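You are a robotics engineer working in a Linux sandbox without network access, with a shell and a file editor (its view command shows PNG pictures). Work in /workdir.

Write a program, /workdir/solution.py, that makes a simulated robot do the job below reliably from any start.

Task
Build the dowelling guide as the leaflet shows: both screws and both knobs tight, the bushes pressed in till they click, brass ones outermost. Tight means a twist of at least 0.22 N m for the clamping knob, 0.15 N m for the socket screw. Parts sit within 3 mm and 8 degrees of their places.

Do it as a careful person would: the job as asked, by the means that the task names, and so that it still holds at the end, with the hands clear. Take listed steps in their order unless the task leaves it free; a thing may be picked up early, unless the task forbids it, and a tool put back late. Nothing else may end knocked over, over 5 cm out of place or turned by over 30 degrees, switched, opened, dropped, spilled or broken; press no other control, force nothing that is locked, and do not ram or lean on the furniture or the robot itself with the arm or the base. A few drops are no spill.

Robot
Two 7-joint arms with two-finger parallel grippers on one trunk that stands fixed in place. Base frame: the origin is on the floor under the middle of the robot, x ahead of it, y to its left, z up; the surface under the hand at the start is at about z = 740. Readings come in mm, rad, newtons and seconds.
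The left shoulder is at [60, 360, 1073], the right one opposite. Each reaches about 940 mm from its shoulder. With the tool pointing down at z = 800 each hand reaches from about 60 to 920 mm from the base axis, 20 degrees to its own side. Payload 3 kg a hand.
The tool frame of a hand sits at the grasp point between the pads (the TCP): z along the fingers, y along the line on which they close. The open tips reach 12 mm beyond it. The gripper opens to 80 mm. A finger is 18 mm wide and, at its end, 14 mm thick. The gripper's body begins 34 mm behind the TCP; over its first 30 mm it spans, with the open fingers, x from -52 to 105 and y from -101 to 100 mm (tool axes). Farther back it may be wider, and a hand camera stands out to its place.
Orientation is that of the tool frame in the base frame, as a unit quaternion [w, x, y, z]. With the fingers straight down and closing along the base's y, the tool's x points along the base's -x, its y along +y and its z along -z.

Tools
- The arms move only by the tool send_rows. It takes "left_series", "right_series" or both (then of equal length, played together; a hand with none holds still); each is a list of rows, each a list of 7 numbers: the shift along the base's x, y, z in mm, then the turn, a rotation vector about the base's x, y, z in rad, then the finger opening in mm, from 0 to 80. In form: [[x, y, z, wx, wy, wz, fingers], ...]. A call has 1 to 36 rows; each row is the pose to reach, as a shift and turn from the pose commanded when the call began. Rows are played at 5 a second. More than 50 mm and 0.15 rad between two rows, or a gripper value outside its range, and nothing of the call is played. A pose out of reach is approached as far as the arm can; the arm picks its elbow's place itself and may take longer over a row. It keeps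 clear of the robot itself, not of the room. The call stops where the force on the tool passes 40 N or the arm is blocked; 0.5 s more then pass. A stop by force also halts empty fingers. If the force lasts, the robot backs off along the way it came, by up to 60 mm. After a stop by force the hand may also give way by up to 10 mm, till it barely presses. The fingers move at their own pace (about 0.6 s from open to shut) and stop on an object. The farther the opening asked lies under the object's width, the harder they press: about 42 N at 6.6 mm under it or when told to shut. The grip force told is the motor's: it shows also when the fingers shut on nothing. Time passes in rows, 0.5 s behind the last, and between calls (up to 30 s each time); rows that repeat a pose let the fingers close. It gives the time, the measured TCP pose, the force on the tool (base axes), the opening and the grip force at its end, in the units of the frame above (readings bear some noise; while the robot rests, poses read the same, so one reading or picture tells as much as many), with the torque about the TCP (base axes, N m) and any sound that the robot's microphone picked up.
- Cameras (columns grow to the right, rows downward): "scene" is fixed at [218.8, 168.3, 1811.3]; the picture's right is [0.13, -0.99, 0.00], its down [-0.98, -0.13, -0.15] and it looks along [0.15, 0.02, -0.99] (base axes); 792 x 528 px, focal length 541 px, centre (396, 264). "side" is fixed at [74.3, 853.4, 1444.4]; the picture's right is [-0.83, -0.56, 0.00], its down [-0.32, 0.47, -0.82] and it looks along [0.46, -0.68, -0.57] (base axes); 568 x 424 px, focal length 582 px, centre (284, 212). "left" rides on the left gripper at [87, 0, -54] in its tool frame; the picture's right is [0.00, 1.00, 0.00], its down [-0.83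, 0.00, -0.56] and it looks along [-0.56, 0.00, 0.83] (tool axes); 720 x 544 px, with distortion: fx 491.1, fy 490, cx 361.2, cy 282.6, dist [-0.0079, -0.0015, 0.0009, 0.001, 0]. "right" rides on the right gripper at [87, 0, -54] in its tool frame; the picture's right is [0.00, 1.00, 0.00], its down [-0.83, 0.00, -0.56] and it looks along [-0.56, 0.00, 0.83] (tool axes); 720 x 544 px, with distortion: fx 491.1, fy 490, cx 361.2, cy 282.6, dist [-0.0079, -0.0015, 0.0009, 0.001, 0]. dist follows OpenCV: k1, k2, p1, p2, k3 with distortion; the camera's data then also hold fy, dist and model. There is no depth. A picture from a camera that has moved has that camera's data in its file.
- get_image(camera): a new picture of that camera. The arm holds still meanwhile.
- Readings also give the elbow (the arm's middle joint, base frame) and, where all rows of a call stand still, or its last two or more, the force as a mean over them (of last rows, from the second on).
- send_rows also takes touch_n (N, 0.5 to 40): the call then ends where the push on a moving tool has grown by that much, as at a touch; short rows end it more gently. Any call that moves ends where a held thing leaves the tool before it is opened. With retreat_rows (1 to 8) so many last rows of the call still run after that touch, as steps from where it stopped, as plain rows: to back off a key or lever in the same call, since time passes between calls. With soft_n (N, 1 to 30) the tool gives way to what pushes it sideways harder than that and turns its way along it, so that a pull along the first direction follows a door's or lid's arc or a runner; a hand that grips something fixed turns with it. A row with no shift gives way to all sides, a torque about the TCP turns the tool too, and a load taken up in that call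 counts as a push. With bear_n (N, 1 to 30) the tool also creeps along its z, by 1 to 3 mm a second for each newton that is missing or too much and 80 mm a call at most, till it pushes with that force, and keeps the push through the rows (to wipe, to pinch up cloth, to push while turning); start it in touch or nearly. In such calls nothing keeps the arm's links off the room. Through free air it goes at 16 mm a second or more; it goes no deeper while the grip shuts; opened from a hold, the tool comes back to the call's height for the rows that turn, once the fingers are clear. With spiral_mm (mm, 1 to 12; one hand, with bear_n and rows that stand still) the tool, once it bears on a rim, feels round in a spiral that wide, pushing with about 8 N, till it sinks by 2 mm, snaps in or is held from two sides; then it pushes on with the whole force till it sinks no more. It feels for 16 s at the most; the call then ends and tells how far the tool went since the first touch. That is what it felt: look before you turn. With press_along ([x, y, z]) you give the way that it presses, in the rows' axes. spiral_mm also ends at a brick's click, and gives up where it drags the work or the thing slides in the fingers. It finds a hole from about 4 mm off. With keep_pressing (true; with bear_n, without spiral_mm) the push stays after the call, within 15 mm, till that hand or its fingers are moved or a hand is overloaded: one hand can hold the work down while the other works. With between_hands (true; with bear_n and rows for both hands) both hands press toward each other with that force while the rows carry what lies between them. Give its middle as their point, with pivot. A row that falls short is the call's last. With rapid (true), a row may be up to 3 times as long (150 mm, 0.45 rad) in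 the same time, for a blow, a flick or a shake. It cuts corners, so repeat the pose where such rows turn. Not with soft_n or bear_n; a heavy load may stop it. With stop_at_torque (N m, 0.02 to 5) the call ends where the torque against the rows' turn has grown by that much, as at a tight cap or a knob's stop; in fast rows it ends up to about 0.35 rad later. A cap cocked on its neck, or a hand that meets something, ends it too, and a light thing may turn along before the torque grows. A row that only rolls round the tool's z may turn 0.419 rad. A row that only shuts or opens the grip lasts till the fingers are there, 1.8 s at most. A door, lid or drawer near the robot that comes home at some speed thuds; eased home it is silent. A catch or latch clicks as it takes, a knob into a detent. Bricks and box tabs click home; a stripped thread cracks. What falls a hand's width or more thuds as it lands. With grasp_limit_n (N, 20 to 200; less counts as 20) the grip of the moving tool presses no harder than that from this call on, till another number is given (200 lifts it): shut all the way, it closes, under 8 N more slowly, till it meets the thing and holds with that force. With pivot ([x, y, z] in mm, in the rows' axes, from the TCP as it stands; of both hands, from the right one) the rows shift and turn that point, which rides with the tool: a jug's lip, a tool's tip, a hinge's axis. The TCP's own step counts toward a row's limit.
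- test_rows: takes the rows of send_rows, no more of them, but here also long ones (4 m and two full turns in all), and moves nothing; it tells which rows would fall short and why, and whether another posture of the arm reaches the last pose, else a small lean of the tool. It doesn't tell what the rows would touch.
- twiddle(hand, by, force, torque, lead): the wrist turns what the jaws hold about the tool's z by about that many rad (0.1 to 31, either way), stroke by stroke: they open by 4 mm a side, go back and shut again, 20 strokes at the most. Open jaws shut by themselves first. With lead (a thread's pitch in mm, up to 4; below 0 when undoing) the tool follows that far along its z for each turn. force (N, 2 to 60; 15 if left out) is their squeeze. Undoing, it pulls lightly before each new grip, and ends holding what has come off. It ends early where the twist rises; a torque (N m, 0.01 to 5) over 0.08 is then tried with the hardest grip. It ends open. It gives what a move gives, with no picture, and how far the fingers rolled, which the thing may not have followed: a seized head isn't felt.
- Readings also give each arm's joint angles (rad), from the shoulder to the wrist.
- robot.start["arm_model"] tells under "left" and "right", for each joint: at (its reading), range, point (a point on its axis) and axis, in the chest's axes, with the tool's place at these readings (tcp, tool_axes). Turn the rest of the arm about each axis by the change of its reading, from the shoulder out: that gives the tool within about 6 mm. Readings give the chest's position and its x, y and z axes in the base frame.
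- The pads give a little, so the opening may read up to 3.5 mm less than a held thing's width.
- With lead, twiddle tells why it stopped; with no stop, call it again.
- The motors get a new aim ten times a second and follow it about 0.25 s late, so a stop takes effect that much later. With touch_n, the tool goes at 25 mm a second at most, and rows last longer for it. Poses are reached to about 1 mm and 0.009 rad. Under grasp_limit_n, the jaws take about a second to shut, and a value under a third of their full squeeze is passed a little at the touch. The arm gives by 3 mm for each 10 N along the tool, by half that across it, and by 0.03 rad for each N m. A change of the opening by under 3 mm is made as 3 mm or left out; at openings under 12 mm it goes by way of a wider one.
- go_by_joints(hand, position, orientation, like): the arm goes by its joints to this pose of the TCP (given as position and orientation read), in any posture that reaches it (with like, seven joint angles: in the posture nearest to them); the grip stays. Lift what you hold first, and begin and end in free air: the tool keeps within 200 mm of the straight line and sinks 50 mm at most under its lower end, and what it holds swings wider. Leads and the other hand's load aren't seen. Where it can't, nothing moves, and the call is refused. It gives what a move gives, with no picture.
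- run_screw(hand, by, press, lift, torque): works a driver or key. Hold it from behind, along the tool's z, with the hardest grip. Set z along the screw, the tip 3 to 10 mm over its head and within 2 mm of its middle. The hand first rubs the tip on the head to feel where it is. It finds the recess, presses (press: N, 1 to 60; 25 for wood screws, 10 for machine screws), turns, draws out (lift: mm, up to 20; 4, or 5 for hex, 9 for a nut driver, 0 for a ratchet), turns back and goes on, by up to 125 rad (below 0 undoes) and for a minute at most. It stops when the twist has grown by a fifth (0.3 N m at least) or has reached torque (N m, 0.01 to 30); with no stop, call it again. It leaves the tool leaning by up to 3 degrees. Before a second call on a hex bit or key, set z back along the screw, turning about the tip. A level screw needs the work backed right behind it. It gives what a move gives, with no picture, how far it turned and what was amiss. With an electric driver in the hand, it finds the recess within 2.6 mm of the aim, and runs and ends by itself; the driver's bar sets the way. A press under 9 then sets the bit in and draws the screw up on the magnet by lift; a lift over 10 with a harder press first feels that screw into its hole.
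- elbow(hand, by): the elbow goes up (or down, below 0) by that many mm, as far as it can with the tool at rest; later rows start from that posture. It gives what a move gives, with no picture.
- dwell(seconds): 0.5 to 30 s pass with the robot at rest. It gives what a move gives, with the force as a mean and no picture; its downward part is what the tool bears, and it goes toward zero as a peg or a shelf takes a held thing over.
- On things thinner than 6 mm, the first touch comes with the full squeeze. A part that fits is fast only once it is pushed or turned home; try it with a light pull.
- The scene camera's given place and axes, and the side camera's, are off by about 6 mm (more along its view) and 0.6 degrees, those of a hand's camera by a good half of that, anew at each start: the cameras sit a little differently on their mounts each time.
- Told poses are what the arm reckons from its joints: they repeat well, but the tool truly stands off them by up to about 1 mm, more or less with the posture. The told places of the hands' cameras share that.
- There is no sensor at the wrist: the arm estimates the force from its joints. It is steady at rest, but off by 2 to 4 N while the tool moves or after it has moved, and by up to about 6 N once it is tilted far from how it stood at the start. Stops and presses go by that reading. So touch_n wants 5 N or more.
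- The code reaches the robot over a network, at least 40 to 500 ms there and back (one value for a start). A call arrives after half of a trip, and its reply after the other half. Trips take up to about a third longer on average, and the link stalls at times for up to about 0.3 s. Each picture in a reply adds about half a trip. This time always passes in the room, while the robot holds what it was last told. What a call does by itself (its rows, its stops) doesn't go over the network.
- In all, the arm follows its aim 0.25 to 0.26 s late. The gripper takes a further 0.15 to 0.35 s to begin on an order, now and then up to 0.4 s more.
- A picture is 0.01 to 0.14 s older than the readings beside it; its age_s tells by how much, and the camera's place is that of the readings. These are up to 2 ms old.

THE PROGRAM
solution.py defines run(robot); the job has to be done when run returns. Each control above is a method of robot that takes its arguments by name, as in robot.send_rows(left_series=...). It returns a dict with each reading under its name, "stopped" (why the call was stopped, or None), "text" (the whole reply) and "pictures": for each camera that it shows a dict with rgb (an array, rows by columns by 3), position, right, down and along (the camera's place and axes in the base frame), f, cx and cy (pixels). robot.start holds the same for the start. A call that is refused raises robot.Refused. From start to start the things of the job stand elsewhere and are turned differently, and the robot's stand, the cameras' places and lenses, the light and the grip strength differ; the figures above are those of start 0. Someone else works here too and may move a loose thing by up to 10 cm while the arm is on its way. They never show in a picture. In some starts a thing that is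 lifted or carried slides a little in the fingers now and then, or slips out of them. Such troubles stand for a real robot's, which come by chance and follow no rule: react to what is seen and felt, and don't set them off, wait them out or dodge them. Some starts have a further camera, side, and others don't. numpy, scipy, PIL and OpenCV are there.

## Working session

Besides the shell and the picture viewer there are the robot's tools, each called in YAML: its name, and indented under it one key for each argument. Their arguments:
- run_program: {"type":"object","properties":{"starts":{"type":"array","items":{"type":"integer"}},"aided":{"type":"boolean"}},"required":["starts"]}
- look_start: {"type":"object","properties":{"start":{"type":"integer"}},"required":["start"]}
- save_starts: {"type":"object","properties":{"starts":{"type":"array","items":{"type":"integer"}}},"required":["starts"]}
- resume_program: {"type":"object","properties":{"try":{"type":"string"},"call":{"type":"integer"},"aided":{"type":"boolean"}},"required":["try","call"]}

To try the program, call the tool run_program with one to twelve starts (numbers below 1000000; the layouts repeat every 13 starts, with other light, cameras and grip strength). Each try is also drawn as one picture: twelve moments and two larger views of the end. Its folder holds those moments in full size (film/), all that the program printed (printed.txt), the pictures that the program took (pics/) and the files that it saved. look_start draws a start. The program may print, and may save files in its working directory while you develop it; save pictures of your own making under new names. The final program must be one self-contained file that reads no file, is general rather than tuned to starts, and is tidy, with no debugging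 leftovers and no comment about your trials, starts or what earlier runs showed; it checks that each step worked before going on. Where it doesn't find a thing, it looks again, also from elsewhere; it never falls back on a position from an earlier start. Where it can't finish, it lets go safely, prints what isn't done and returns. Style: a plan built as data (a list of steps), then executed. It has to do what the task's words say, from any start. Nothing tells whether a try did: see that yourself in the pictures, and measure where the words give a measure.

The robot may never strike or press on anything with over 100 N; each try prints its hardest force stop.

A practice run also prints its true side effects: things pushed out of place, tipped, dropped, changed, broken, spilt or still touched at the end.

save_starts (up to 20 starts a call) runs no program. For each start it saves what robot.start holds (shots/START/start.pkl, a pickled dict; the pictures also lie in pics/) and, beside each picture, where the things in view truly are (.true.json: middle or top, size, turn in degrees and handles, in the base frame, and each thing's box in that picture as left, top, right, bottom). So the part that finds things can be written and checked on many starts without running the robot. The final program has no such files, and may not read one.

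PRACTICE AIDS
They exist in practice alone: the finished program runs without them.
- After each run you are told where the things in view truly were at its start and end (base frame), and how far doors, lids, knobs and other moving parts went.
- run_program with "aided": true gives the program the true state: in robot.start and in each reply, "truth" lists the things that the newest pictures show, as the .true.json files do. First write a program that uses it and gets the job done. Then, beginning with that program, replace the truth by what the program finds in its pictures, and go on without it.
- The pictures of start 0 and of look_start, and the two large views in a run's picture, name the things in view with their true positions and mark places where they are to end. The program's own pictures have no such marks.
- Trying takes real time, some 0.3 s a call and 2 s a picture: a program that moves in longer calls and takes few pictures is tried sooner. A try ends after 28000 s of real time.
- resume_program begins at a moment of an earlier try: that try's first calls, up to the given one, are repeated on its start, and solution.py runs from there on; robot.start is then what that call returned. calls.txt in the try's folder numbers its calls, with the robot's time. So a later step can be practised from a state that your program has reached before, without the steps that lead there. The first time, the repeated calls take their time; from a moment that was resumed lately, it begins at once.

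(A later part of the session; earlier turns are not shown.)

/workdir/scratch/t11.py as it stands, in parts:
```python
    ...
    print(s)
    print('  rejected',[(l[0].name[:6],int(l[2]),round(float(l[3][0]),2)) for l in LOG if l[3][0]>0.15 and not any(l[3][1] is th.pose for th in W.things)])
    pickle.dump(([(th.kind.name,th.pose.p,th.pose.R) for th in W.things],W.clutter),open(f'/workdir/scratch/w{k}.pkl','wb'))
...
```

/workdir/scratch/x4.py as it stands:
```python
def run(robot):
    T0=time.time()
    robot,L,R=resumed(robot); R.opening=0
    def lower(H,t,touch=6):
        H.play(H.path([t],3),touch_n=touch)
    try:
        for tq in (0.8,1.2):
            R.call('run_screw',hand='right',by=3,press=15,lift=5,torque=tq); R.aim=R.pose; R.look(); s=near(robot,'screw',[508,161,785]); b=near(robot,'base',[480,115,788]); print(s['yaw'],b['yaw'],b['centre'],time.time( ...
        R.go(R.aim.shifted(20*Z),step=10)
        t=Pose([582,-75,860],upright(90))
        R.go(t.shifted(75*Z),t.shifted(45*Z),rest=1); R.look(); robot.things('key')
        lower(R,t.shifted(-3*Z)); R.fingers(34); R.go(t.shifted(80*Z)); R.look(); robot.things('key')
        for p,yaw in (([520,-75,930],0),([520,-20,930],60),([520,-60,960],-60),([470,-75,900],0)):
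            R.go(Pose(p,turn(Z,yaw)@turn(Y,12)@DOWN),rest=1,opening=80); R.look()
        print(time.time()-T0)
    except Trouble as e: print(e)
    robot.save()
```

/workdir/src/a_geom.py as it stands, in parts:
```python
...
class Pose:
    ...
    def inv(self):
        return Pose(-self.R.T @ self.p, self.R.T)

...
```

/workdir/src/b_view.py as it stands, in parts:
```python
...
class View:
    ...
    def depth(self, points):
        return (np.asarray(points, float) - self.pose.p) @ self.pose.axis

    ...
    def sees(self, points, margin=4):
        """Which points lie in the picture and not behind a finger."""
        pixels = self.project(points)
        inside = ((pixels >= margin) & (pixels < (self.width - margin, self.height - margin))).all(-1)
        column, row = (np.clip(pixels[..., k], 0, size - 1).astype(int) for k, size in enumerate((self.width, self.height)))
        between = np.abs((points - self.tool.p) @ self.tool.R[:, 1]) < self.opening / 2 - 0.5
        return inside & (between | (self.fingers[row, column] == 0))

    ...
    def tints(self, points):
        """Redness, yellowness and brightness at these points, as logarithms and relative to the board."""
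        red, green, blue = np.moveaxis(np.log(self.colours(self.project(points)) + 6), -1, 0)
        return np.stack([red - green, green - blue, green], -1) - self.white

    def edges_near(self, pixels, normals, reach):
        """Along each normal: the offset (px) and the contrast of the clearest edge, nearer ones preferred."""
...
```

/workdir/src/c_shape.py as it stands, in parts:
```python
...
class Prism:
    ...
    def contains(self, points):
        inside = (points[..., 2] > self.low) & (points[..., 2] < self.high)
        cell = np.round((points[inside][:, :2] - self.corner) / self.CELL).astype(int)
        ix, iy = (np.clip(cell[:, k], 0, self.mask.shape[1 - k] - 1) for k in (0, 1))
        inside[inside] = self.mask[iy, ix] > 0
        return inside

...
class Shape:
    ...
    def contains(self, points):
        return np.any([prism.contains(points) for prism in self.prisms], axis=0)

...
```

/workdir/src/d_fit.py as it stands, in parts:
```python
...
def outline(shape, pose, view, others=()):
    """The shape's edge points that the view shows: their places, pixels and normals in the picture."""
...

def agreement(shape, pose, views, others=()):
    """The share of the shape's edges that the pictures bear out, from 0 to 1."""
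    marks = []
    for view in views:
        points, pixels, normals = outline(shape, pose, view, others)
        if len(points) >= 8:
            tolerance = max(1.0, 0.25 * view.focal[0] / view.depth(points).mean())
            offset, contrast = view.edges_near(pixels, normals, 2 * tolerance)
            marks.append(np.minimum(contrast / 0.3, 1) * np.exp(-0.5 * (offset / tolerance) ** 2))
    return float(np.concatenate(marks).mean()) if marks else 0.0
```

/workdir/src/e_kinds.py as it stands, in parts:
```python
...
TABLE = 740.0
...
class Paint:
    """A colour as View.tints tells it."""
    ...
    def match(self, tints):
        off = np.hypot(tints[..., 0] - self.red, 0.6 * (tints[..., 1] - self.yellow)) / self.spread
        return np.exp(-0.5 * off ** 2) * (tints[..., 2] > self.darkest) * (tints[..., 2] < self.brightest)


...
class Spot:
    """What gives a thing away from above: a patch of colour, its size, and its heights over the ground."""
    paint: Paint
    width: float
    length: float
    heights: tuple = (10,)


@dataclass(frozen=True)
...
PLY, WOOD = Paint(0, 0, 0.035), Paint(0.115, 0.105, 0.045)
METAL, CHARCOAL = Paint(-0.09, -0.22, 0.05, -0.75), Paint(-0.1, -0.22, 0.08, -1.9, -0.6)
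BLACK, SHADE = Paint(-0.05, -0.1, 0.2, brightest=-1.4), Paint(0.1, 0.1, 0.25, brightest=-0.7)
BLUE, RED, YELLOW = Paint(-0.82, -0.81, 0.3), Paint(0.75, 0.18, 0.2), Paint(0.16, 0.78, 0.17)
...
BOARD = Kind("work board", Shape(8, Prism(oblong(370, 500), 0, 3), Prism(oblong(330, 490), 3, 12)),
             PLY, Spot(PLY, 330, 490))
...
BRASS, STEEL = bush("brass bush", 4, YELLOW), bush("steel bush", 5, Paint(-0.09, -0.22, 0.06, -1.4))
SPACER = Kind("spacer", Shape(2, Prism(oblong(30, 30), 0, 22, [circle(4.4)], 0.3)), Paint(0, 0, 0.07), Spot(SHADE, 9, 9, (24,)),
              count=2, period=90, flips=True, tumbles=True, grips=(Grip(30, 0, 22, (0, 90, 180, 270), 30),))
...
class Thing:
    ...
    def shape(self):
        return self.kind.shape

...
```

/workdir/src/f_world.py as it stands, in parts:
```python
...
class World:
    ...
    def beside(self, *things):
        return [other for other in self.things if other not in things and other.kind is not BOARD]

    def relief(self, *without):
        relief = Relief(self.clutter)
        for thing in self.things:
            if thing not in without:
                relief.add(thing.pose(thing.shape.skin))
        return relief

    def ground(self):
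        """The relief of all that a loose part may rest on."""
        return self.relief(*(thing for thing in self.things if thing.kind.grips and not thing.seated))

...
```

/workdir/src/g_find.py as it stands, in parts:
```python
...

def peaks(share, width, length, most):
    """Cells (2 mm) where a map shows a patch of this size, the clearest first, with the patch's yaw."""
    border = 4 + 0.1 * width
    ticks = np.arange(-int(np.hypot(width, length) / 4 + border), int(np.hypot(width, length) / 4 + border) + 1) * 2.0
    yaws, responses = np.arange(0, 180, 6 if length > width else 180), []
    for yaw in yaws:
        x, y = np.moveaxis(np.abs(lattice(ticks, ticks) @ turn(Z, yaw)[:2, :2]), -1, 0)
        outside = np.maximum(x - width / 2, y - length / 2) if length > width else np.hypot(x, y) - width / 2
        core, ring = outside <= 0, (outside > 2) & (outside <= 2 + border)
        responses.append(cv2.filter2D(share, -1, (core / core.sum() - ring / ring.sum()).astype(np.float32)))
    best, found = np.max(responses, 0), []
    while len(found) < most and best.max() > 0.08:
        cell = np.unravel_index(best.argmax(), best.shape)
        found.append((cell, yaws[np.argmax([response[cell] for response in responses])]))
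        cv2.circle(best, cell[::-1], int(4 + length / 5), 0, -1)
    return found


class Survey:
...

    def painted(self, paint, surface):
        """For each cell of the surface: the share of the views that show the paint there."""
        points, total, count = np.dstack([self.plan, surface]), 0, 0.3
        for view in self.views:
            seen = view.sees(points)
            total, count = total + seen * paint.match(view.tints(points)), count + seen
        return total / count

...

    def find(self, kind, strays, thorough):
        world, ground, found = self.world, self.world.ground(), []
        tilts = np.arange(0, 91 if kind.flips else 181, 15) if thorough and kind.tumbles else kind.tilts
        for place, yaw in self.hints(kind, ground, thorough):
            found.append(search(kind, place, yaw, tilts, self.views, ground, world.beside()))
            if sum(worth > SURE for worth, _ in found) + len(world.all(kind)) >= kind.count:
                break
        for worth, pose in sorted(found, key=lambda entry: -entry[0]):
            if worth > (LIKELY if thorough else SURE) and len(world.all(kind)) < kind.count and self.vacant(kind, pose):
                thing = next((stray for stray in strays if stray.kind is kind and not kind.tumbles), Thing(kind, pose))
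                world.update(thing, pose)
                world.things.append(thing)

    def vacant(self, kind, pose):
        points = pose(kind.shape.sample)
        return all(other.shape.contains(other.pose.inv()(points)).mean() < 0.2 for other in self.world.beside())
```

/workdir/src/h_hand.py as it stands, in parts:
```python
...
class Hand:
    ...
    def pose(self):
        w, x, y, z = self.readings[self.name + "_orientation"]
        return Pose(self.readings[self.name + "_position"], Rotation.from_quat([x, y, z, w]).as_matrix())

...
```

View /workdir/scratch/m1.png

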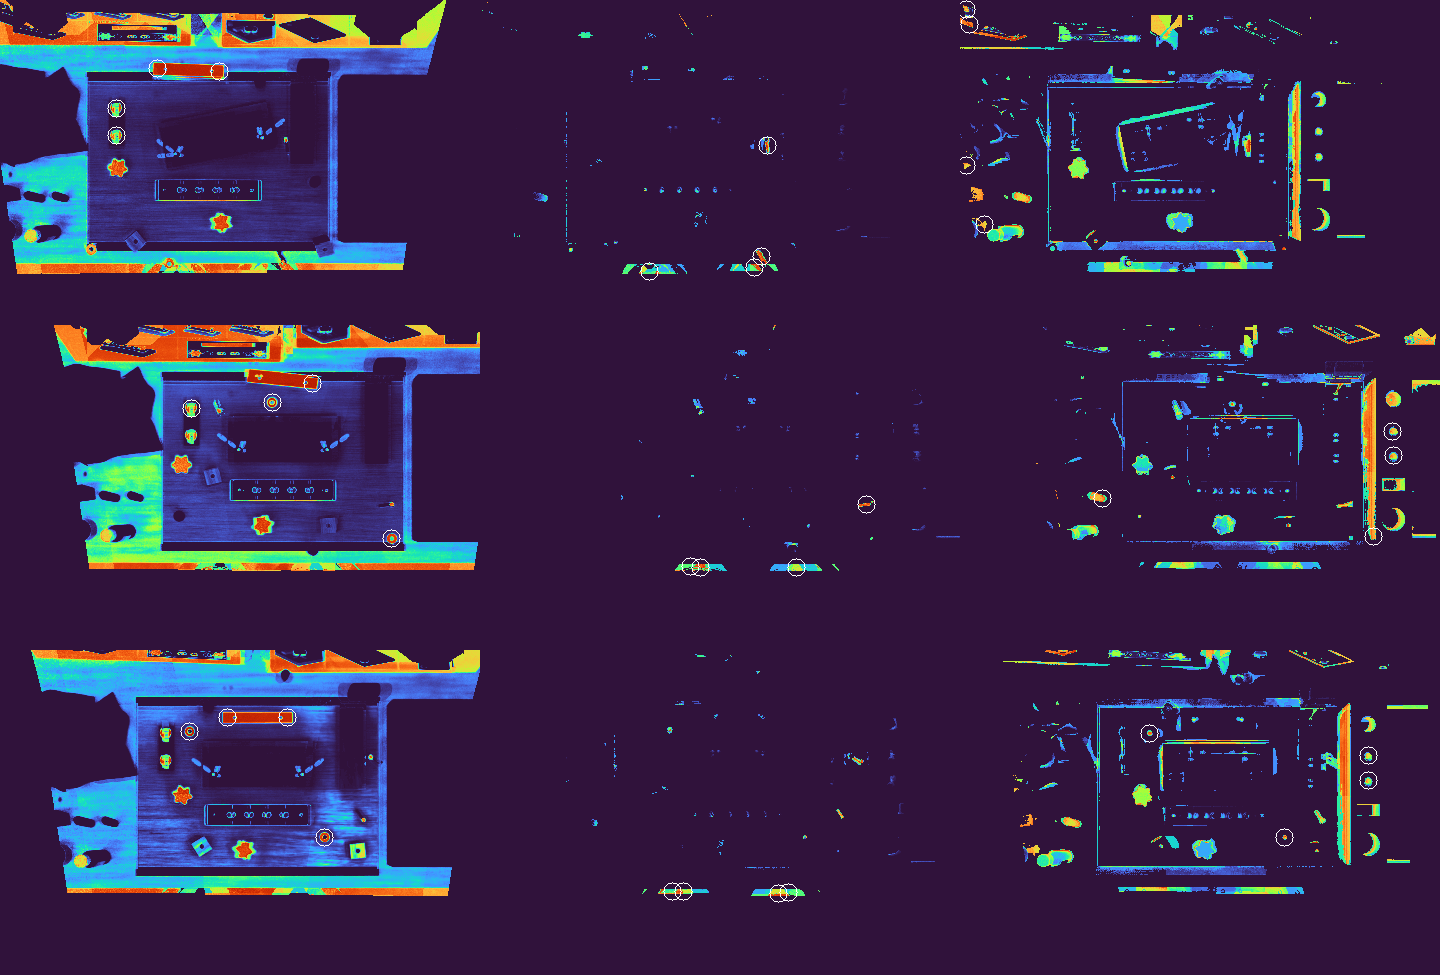

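```bash
cd /workdir; python3 - <<'EOF'
p='src/e_kinds.py'; s=open(p).read()
s=s.replace('''        return np.exp(-0.5 * off ** 2) * (tints[..., 2] > self.darkest) * (tints[..., 2] < self.brightest)''',
'''        within = np.minimum(tints[..., 2] - self.darkest, self.brightest - tints[..., 2])
        return np.exp(-0.5 * off ** 2) * np.clip(0.5 + within / 0.5, 0, 1)''')
s=s.replace('''    """What gives a thing away from above: a patch of colour, its size, and its heights over the ground."""''','''    """What gives a thing away from above: a patch of colour, or a hole in one, and its heights over the ground."""''')
s=s.replace('''    heights: tuple = (10,)
''','''    heights: tuple = (10,)
    hole: bool = False
''')
s=s.replace('''BLACK, SHADE = Paint(-0.05, -0.1, 0.2, brightest=-1.4), Paint(0.1, 0.1, 0.25, brightest=-0.7)''','''BLACK, BIRCH = Paint(-0.05, -0.15, 0.2, brightest=-1.15), Paint(0, 0, 0.08, -0.9)''')
s=s.replace('''Paint(0, 0, 0.07), Spot(SHADE, 9, 9, (24,)),''','''BIRCH, Spot(BIRCH, 8, 8, (22, 27), True),''')
s=s.replace("Paint(-0.09, -0.22, 0.05, -0.75), Paint(-0.1, -0.22, 0.08, -1.9, -0.6)","Paint(-0.09, -0.22, 0.05, -0.9), Paint(-0.1, -0.22, 0.08, -2.1, -0.5)")
open(p,'w').write(s)
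p='src/g_find.py'; s=open(p).read()
a=s.index('    def painted'); b=s.index('    def find(')
s=s[:a]+'''    def painted(self, spot, surface):
        """For each cell of the surface: the share of the views that show the spot's colour there."""
        points, total, count = np.dstack([self.plan, surface]), 0.2, 0.3
        for view in self.views:
            seen = view.sees(points)
            total, count = total + seen * np.abs(spot.hole - spot.paint.match(view.tints(points))), count + seen
        return total / count

    def hints(self, kind, ground, thorough):
        """Places and yaws where the thing may be: patches of its colour, and bumps that nothing explains."""
        floor, tops = ground.at(self.plan), self.world.relief().at(self.plan, 3)
        weight = 1.0 * (self.sheets[::2, ::2] <= TABLE) * (tops < floor + 8)
        for board in self.world.all(BOARD):
            weight *= np.where((np.abs((self.plan - board.pose.p[:2]) @ board.pose.R[:2, :2]) < (230, 270)).all(-1), 1, 0.6)
        spot, most = kind.spot, kind.count + (5 if thorough else 2)
        found = [(clarity, cell, height, yaw) for height in spot.heights
                 for clarity, cell, yaw in peaks(self.painted(spot, floor + height), weight, spot.width, spot.length, most)]
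        if thorough and kind.tumbles:
            bumps, size = np.clip((self.scan[::2, ::2] - tops) / 12, 0, 1), 1.3 * kind.shape.radius
            found += [(0.5 * clarity, cell, 10, yaw) for clarity, cell, yaw in peaks(bumps, weight, size, size, 3)]
        places = []
        for _, cell, height, yaw in sorted(found, key=lambda hint: -hint[0]):
            place = np.r_[self.plan[cell], floor[cell] + height]
            if len(places) < most and all(np.linalg.norm(place - other) > 9 for other in places):
                places.append(place)
                yield place, yaw

'''+s[b:]
s=s.replace("def peaks(share, width, length, most):\n    \"\"\"Cells (2 mm) where a map shows a patch of this size, the clearest first, with the patch's yaw.\"\"\"","def peaks(share, weight, width, length, most):\n    \"\"\"Where a map (cells of 2 mm) shows a patch of this size: how clearly, the cell, and the patch's yaw.\"\"\"")
s=s.replace("cv2.filter2D(share, -1, (core / core.sum() - ring / ring.sum()).astype(np.float32)))","cv2.filter2D(share.astype(np.float32), -1, core / core.sum() - ring / ring.sum()))")
s=s.replace("best, found = np.max(responses, 0), []","best, found = np.max(responses, 0) * weight, []")
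s=s.replace("found.append((cell, yaws[","found.append((best[cell], cell, yaws[")
s=s.replace('''        points = pose(kind.shape.sample)
        return all(other.shape.contains(other.pose.inv()(points)).mean() < 0.2 for other in self.world.beside())''','''        points = pose(kind.shape.sample) + 2 * Z
        return all(other.shape.contains(other.pose.inv()(points)).mean() < 0.2
                   and np.linalg.norm(other.middle - pose(kind.shape.middle)) > 7 for other in self.world.beside())''')
open(p,'w').write(s)
p='src/d_fit.py'; s=open(p).read()
a=s.index('def agreement')
s=s[:a]+'''def agreement(shape, pose, views, others=()):
    """The share of the shape's edges that the pictures bear out, from 0 to 1. Edges of all directions count alike."""
    marks, counts = np.zeros(4), np.full(4, 1e-3)
    for view in views:
        points, pixels, normals = outline(shape, pose, view, others)
        if len(points) >= 8:
            tolerance = max(1.0, 0.25 * view.focal[0] / view.depth(points).mean())
            offset, contrast = view.edges_near(pixels, normals, 2 * tolerance)
            direction = np.round(np.arctan2(normals[:, 1], normals[:, 0]) * 4 / np.pi).astype(int) % 4
            marks += np.bincount(direction, np.minimum(contrast / 0.3, 1) * np.exp(-0.5 * (offset / tolerance) ** 2), 4)
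            counts += np.bincount(direction, minlength=4)
    return float(np.average((marks / counts) ** 0.5, weights=np.minimum(counts, counts.sum() / 10)) ** 2)
'''
open(p,'w').write(s)
EOF
sed -i 's/if l\[3\]\[0\]>0.15/if l[3][0]>0.3/' scratch/t11.py
(python3 scratch/t11.py 1 2 3 5 6 7 > scratch/o1.txt &  python3 scratch/t11.py 0 8 9 10 11 12 > scratch/o2.txt; wait); cat scratch/o1.txt scratch/o2.txt
```

```text
== 1 missing [] 1.2s 27.0s search 16.4
board 0.83 e1.2; base 0.76 e0.5; stand 0.77; rest 0.71; plate 0.87 e0.7; bar 0.75 e1.2; key 0.58 e1.7; knob 0.84 e0.5; knob 0.79 e0.7; brass 0.83 e1.0; brass 0.82 e1.0; washer 0.86 e0.5; washer 0.83 e0.5; steel 0.77 e3.0 t2/0; screw 0.69 e1.3 t84/82; screw 0.62 e1.6 t89/90; spacer 0.91 e0.5; steel 0.31 e473.4 t120/180; spacer 0.89 e1.5 t26/26; 
  rejected [('steel ', 0, 0.44), ('steel ', 0, 0.34), ('spacer', 0, 0.47), ('spacer', 0, 0.32), ('spacer', 0, 0.85), ('steel ', 1, 0.44), ('steel ', 1, 0.42)]
== 2 missing [] 1.0s 44.1s search 33.6
board 0.84 e1.1; base 0.86 e0.1; stand 0.76; rest 0.69 e0.2; plate 0.92 e0.1; bar 0.70 e0.5; key 0.60 e2.2; knob 0.91 e0.1; brass 0.88 e0.2; brass 0.84 e0.3; washer 0.87 e0.3; washer 0.85 e0.2; steel 0.79 e0.5; steel 0.78 e0.7; screw 0.85 e1.9 t82/82; screw 0.79 e0.6 t80/82; spacer 0.79 e1.3 t2/0; knob 0.66 e0.8 t92/90; spacer 0.51 e31.0 t76/23; 
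  rejected [('knob', 0, 0.38), ('steel ', 0, 0.42), ('spacer', 0, 0.31), ('spacer', 0, 0.36), ('spacer', 1, 0.32), ('spacer', 1, 0.35), ('spacer', 1, 0.44), ('spacer', 1, 0.49), ('spacer', 1, 0.34), ('spacer', 1, 0.5)]
== 3 missing [] 0.9s 26.1s search 16.1
board 0.80 e1.3; base 0.83 e0.4; stand 0.81; rest 0.70; plate 0.92 e0.4; bar 0.83 e0.6; key 0.61 e1.0; knob 0.85 e0.7; brass 0.85 e0.9; brass 0.83 e0.5; washer 0.82 e0.9; washer 0.82 e0.9; steel 0.83 e3.5 t6/0; screw 0.81 e0.3 t84/82; screw 0.76 e0.5 t81/82; spacer 0.95 e1.8 t6/0; spacer 0.89 e2.0 t24/25; knob 0.80 e0.7 t53/52; steel 0.79 e0.6 t180/180; 
  rejected [('knob', 0, 0.47), ('steel ', 0, 0.39), ('steel ', 0, 0.41), ('steel ', 1, 0.41), ('steel ', 1, 0.48)]
== 5 missing [] 0.9s 15.7s search 7.0
board 0.82 e1.4; base 0.85 e0.9; stand 0.75; rest 0.72; plate 0.92 e0.8; bar 0.78 e1.0; key 0.60 e1.2; knob 0.89 e0.7; knob 0.77 e0.5; brass 0.77 e1.1; brass 0.71 e0.7 t180/180; washer 0.88 e0.9; washer 0.85 e0.8; steel 0.78 e0.6; steel 0.75 e0.8; screw 0.76 e1.5 t80/82; screw 0.69 e2.6 t82/82; spacer 0.88 e0.9 t8/8; spacer 0.80 e2.7 t20/23; 
  rejected [('brass ', 0, 0.34), ('brass ', 0, 0.33)]
== 6 missing [] 1.0s 15.9s search 6.9
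board 0.91 e1.5; base 0.82 e0.8; stand 0.77; rest 0.67 e0.7; plate 0.86 e0.7; bar 0.65 e1.0; key 0.55 e2.1 t2/0; knob 0.76 e1.3 t4/0; knob 0.73 e0.5; brass 0.86 e0.9; brass 0.81 e0.7; washer 0.87 e0.8; washer 0.86 e0.9; steel 0.73 e0.6; steel 0.69 e0.7; screw 0.74 e1.3 t84/82; screw 0.73 e0.9 t77/82; spacer 0.90 e2.7; spacer 0.84 e0.9 t3/0; 
  rejected []
== 7 missing [] 0.9s 14.0s search 6.8
board 0.84 e1.0; base 0.83 e0.3; stand 0.79; rest 0.61; plate 0.90 e0.2; bar 0.68 e0.4; key 0.61 e2.6; knob 0.81 e0.2; knob 0.80 e2.7 t2/0; brass 0.88 e0.7 t6/0; brass 0.83 e0.6; washer 0.80 e0.4; washer 0.79 e0.3; steel 0.75 e0.5; steel 0.73 e0.6; screw 0.77 e0.4 t89/89; screw 0.70 e0.8 t81/82; spacer 0.85 e0.6; spacer 0.83 e0.3; 
  rejected []
== 0 missing [] 1.3s 24.0s search 13.8
board 0.87 e1.1; base 0.82 e0.1; stand 0.72; rest 0.61; plate 0.90 e0.3; bar 0.73 e0.3; key 0.57 e1.4; knob 0.84 e0.3; knob 0.70 e0.4; brass 0.86 e0.2; brass 0.77 e1.5 t7/0; washer 0.82 e0.3; washer 0.81 e0.2; steel 0.78 e1.8 t7/0; steel 0.70 e0.3; screw 0.76 e0.2 t89/89; screw 0.67 e1.0 t84/82; spacer 0.78 e1.5 t7/0; spacer 0.55 e21.1 t69/0; 
  rejected [('brass ', 0, 0.31), ('brass ', 0, 0.32), ('steel ', 0, 0.39), ('steel ', 0, 0.4), ('spacer', 0, 0.52), ('spacer', 0, 0.54), ('spacer', 1, 0.34)]
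== 8 missing [] 1.0s 17.7s search 8.3
board 0.77 e1.0; base 0.83 e0.2; stand 0.77; rest 0.63 e0.8; plate 0.91 e0.2; bar 0.71 e0.4; key 0.59 e3.0; knob 0.81 e0.6; knob 0.79 e0.3; brass 0.82 e0.3; brass 0.75 e0.5; washer 0.86 e0.7; washer 0.84 e0.6; steel 0.84 e0.3; steel 0.70 e0.4; screw 0.84 e1.0 t80/82; screw 0.73 e1.2 t78/82; spacer 0.86 e0.4; spacer 0.80 e0.2; 
  rejected [('washer', 0, 0.51)]
== 9 missing ['socket screw'] 1.1s 34.6s search 24.3
board 0.85 e1.1; base 0.80 e0.5; stand 0.70; rest 0.72 e0.4; plate 0.91 e0.5; bar 0.55 e0.8; key 0.58 e1.3; knob 0.87 e0.1; knob 0.75 e0.4; brass 0.77 e0.9; brass 0.63 e0.9 t180/180; washer 0.84 e0.6; washer 0.82 e0.3; steel 0.79 e0.6; steel 0.76 e0.1; screw 0.67 e1.4 t75/79; spacer 0.87 e0.3; spacer 0.57 e288.4 t75/0; 
  rejected [('socket', 0, 0.45), ('spacer', 0, 0.41), ('socket', 1, 0.67), ('spacer', 1, 0.47), ('spacer', 1, 0.36), ('spacer', 1, 0.43), ('spacer', 1, 0.38), ('spacer', 1, 0.43)]
== 10 missing [] 1.0s 17.0s search 7.9
board 0.86; base 0.79; stand 0.76; rest 0.67; plate 0.91; bar 0.76; key 0.59; knob 0.93 t8; knob 0.73 t5; brass 0.77 t180; washer 0.82 t0; washer 0.81 t0; steel 0.84 t0; steel 0.80 t0; screw 0.77 t81; screw 0.76 t81; spacer 0.91 t0; spacer 0.77 t0; brass 0.81 t74; 
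  rejected [('brass ', 0, 0.45)]
== 11 missing [] 1.0s 16.8s search 7.5
board 0.86 e1.1; base 0.82 e0.0; stand 0.73; rest 0.71; plate 0.91 e0.2; bar 0.71 e0.3; key 0.57 e1.8; knob 0.86 e0.6; knob 0.79 e1.4 t7/0; brass 0.87 e0.4; washer 0.86 e0.5; washer 0.86 e0.5; steel 0.81 e0.5; steel 0.81 e0.6; screw 0.64 e2.6 t87/75; screw 0.62 e1.0 t79/82; spacer 0.90 e0.5 t8/8; spacer 0.89 e3.0 t22/23; brass 0.80 e1.6 t74/73; 
  rejected [('brass ', 0, 0.53), ('brass ', 0, 0.33), ('brass ', 0, 0.36)]
== 12 missing [] 1.0s 16.3s search 7.0
board 0.88 e1.3; base 0.83 e0.6; stand 0.77; rest 0.66 e0.3; plate 0.88 e0.5; bar 0.67 e0.8; key 0.58 e1.4; knob 0.86 e0.5; knob 0.80 e0.5; brass 0.82 e0.5; brass 0.77 e0.6; washer 0.86 e0.6; washer 0.85 e0.5; steel 0.67 e0.9; steel 0.64 e1.9 t8/0; screw 0.76 e0.8 t80/82; screw 0.73 e1.7 t107/108; spacer 0.94 e0.4; spacer 0.93 e2.8; 
  rejected []
```

```bash
cd /workdir; cat scratch/x6.py; grep -n "run_screw" -B8 -A4 scratch/x4.py | head -50; tail -22 runs/014_start0/printed.txt | cut -c1-330
```

```text
def run(robot):
    T0=time.time()
    robot,L,R=resumed(robot)
    def rep(name,p):
        L.look(); s=near(robot,name,p); b=near(robot,'base',[480,115,788]); sp=near(robot,'spacer',[461,201,789])
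        print('=>',name,s['centre'],s['yaw'],s['tilt'],s['foot_top_z'],'base',b['centre'],b['yaw'],'spacer',sp['yaw'],'hand',round(L.lean_and_yaw(L.pose)[1],1),round(time.time()-T0))
    def roll(p,y0,y1,dz,n): return [Pose(p+dz*k/n*Z,upright(y0+(y1-y0)*k/n)) for k in range(1,n+1)]
    try:
        L.opening=0; p=L.aim.p; robot.verbose=False
        y2=L.lean_and_yaw(L.pose)[1]
        L.play(roll(L.aim.p,y2,y2+60,0,15)); rep('knob',p); y2+=60
        p=p-5*Z; L.play([Pose(p,upright(y2))])
        for k in range(1,34):
            L.play([Pose(p,upright(y2-3*k))]*2)
            print('step',3*k,round(y2-L.lean_and_yaw(L.pose)[1],1),L.readings['left_torque'],L.force,L.width,[l for l in L.readings['text'].split('\n') if 'sound' in l])
            if k%4==0: rep('knob',p)
        robot.verbose=True
        L.fingers(50); L.go(L.aim.shifted(60*Z))
        g=Pose([530,249,775.5],upright(45))
        L.go(Pose([530,249,900],g.R),g.shifted(45*Z),opening=32); L.play(L.path([g],6),touch_n=8); L.fingers(0); L.go(Pose([530,249,900],g.R),step=30); L.look()
        robot.tag='side'
        L.go(Pose([430,60,930],DOWN),rest=1)
        Rr=turn(Z,90)@turn(Y,-50)@DOWN
        R.go(Pose(np.array([430,60,910])-Rr@(np.array([87,0,-54])+240*np.array([-.562,0,.827])),Rr),rest=1); R.look()
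        R.go(Pose([420,-330,980],upright(90)))
        b=np.array(near(robot,'plate',[461,115,805])['centre']); print(b)
        t=Pose([b[0]+0.9,b[1]+18,810+23.5],upright(-93))
        L.go(t.shifted(50*Z),t.shifted(3*Z),rest=1); rep('bush',t.p)
        L.play(L.path([t.shifted(-12*Z)],3),touch_n=6); rep('bush',t.p)
        L.play([L.aim]*10,bear_n=15); rep('bush',t.p)
        L.play([L.aim]*10,bear_n=30); rep('bush',t.p)
        L.fingers(30); L.go(L.aim.shifted(15*Z)); L.fingers(0)
        L.play(L.path([Pose([t.p[0],t.p[1],810+9+12-12],t.R)],2),touch_n=38); rep('bush',t.p)
        L.go(L.aim.shifted(60*Z)); rep('bush',t.p)
    except Trouble as e: print(e)
    robot.save()
1-def run(robot):
2-    T0=time.time()
3-    robot,L,R=resumed(robot); R.opening=0
4-    def lower(H,t,touch=6):
5-        H.play(H.path([t],3),touch_n=touch)
6-    try:
7-        for tq in (0.8,1.2):
8:            R.call('run_screw',hand='right',by=3,press=15,lift=5,torque=tq); R.aim=R.pose; R.look(); s=near(robot,'screw',[508,161,785]); b=near(robot,'base',[480,115,788]); print(s['yaw'],b['yaw'],b['centre'],time.time()-T0)
9-        R.go(R.aim.shifted(20*Z),step=10)
10-        t=Pose([582,-75,860],upright(90))
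11-        R.go(t.shifted(75*Z),t.shifted(45*Z),rest=1); R.look(); robot.things('key')
12-        lower(R,t.shifted(-3*Z)); R.fingers(34); R.go(t.shifted(80*Z)); R.look(); robot.things('key')
step 57 56.1 [-0.03, 0.19, 0.18] [-3.6  3.3 15.6] 36.5 []
step 60 59.3 [0.29, 0.12, 0.36] [-2.5  3.4 14.4] 36.5 []
=> knob [463.0, 202.0, 825.0] -80.0 0 [812.0, 838.0] base [478.0, 115.0, 788.0] -93.0 spacer 173.0 hand 39.9 126
step 63 62.4 [0.24, 0.25, 0.24] [-2.2  4.9 23.7] 36.5 []
step 66 65.3 [-0.3, 0.31, 0.39] [-2.1  5.3 23.2] 36.5 []
step 69 68.3 [-0.57, 0.14, 0.38] [-2.7  6.9 25. ] 36.5 []
step 72 71.3 [-0.45, 0.31, 0.46] [-1.6  5.6 23.3] 36.5 []
=> knob [464.0, 202.0, 825.0] -92.0 0 [812.0, 838.0] base [478.0, 115.0, 788.0] -93.0 spacer 172.0 hand 27.9 147
step 75 74.2 [0.52, -0.01, 0.56] [-2.5  5.  22.6] 36.5 []
step 78 77.1 [0.49, 0.36, 0.86] [-0.2  5.7 23. ] 36.5 []
step 81 80.2 [0.85, 0.17, 0.85] [ 0.4  4.  18. ] 36.5 []
step 84 83.3 [0.5, 0.24, 0.63] [-1.4  3.  20.5] 36.5 []
=> knob [464.0, 201.0, 825.0] -103.0 0 [812.0, 838.0] base [478.0, 114.0, 788.0] -94.0 spacer 172.0 hand 15.9 171
step 87 86.1 [-0.81, 0.33, 0.53] [-2.9  6.  22.3] 36.5 []
step 90 88.9 [-0.68, 0.21, 0.76] [-1.8  5.1 21. ] 36.5 []
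step 93 91.8 [-0.34, 0.51, 0.63] [-1.2  2.7 22.7] 36.5 []
step 96 94.7 [0.92, -0.29, 0.81] [-1.8  0.7 18. ] 36.6 []
=> knob [464.0, 201.0, 825.0] -114.0 0 [812.0, 838.0] base [476.0, 114.0, 788.0] -95.0 spacer 171.0 hand 4.5 196
step 99 98.0 [0.72, -0.17, 0.85] [-0.2  0.8 18.1] 36.6 []
   #46 279.6 send_ro l  p[463.1, 200.9, 837.9] F[-0.7, -0.1, -0.2] T[0.03, 0.07, -0.04] w49.6/0.1 ['stops so far: 5, the hardest at 48 N']
   #47 280.6 send_ro l  p[460.8, 201.6, 890.3] F[-0.6, 0.1, -0.5] T[-0.13, 0.03, -0.14] w49.6/0.0 ['stops so far: 5, the hardest at 48 N']
the left hand did not get to [462. 202. 894.]
```

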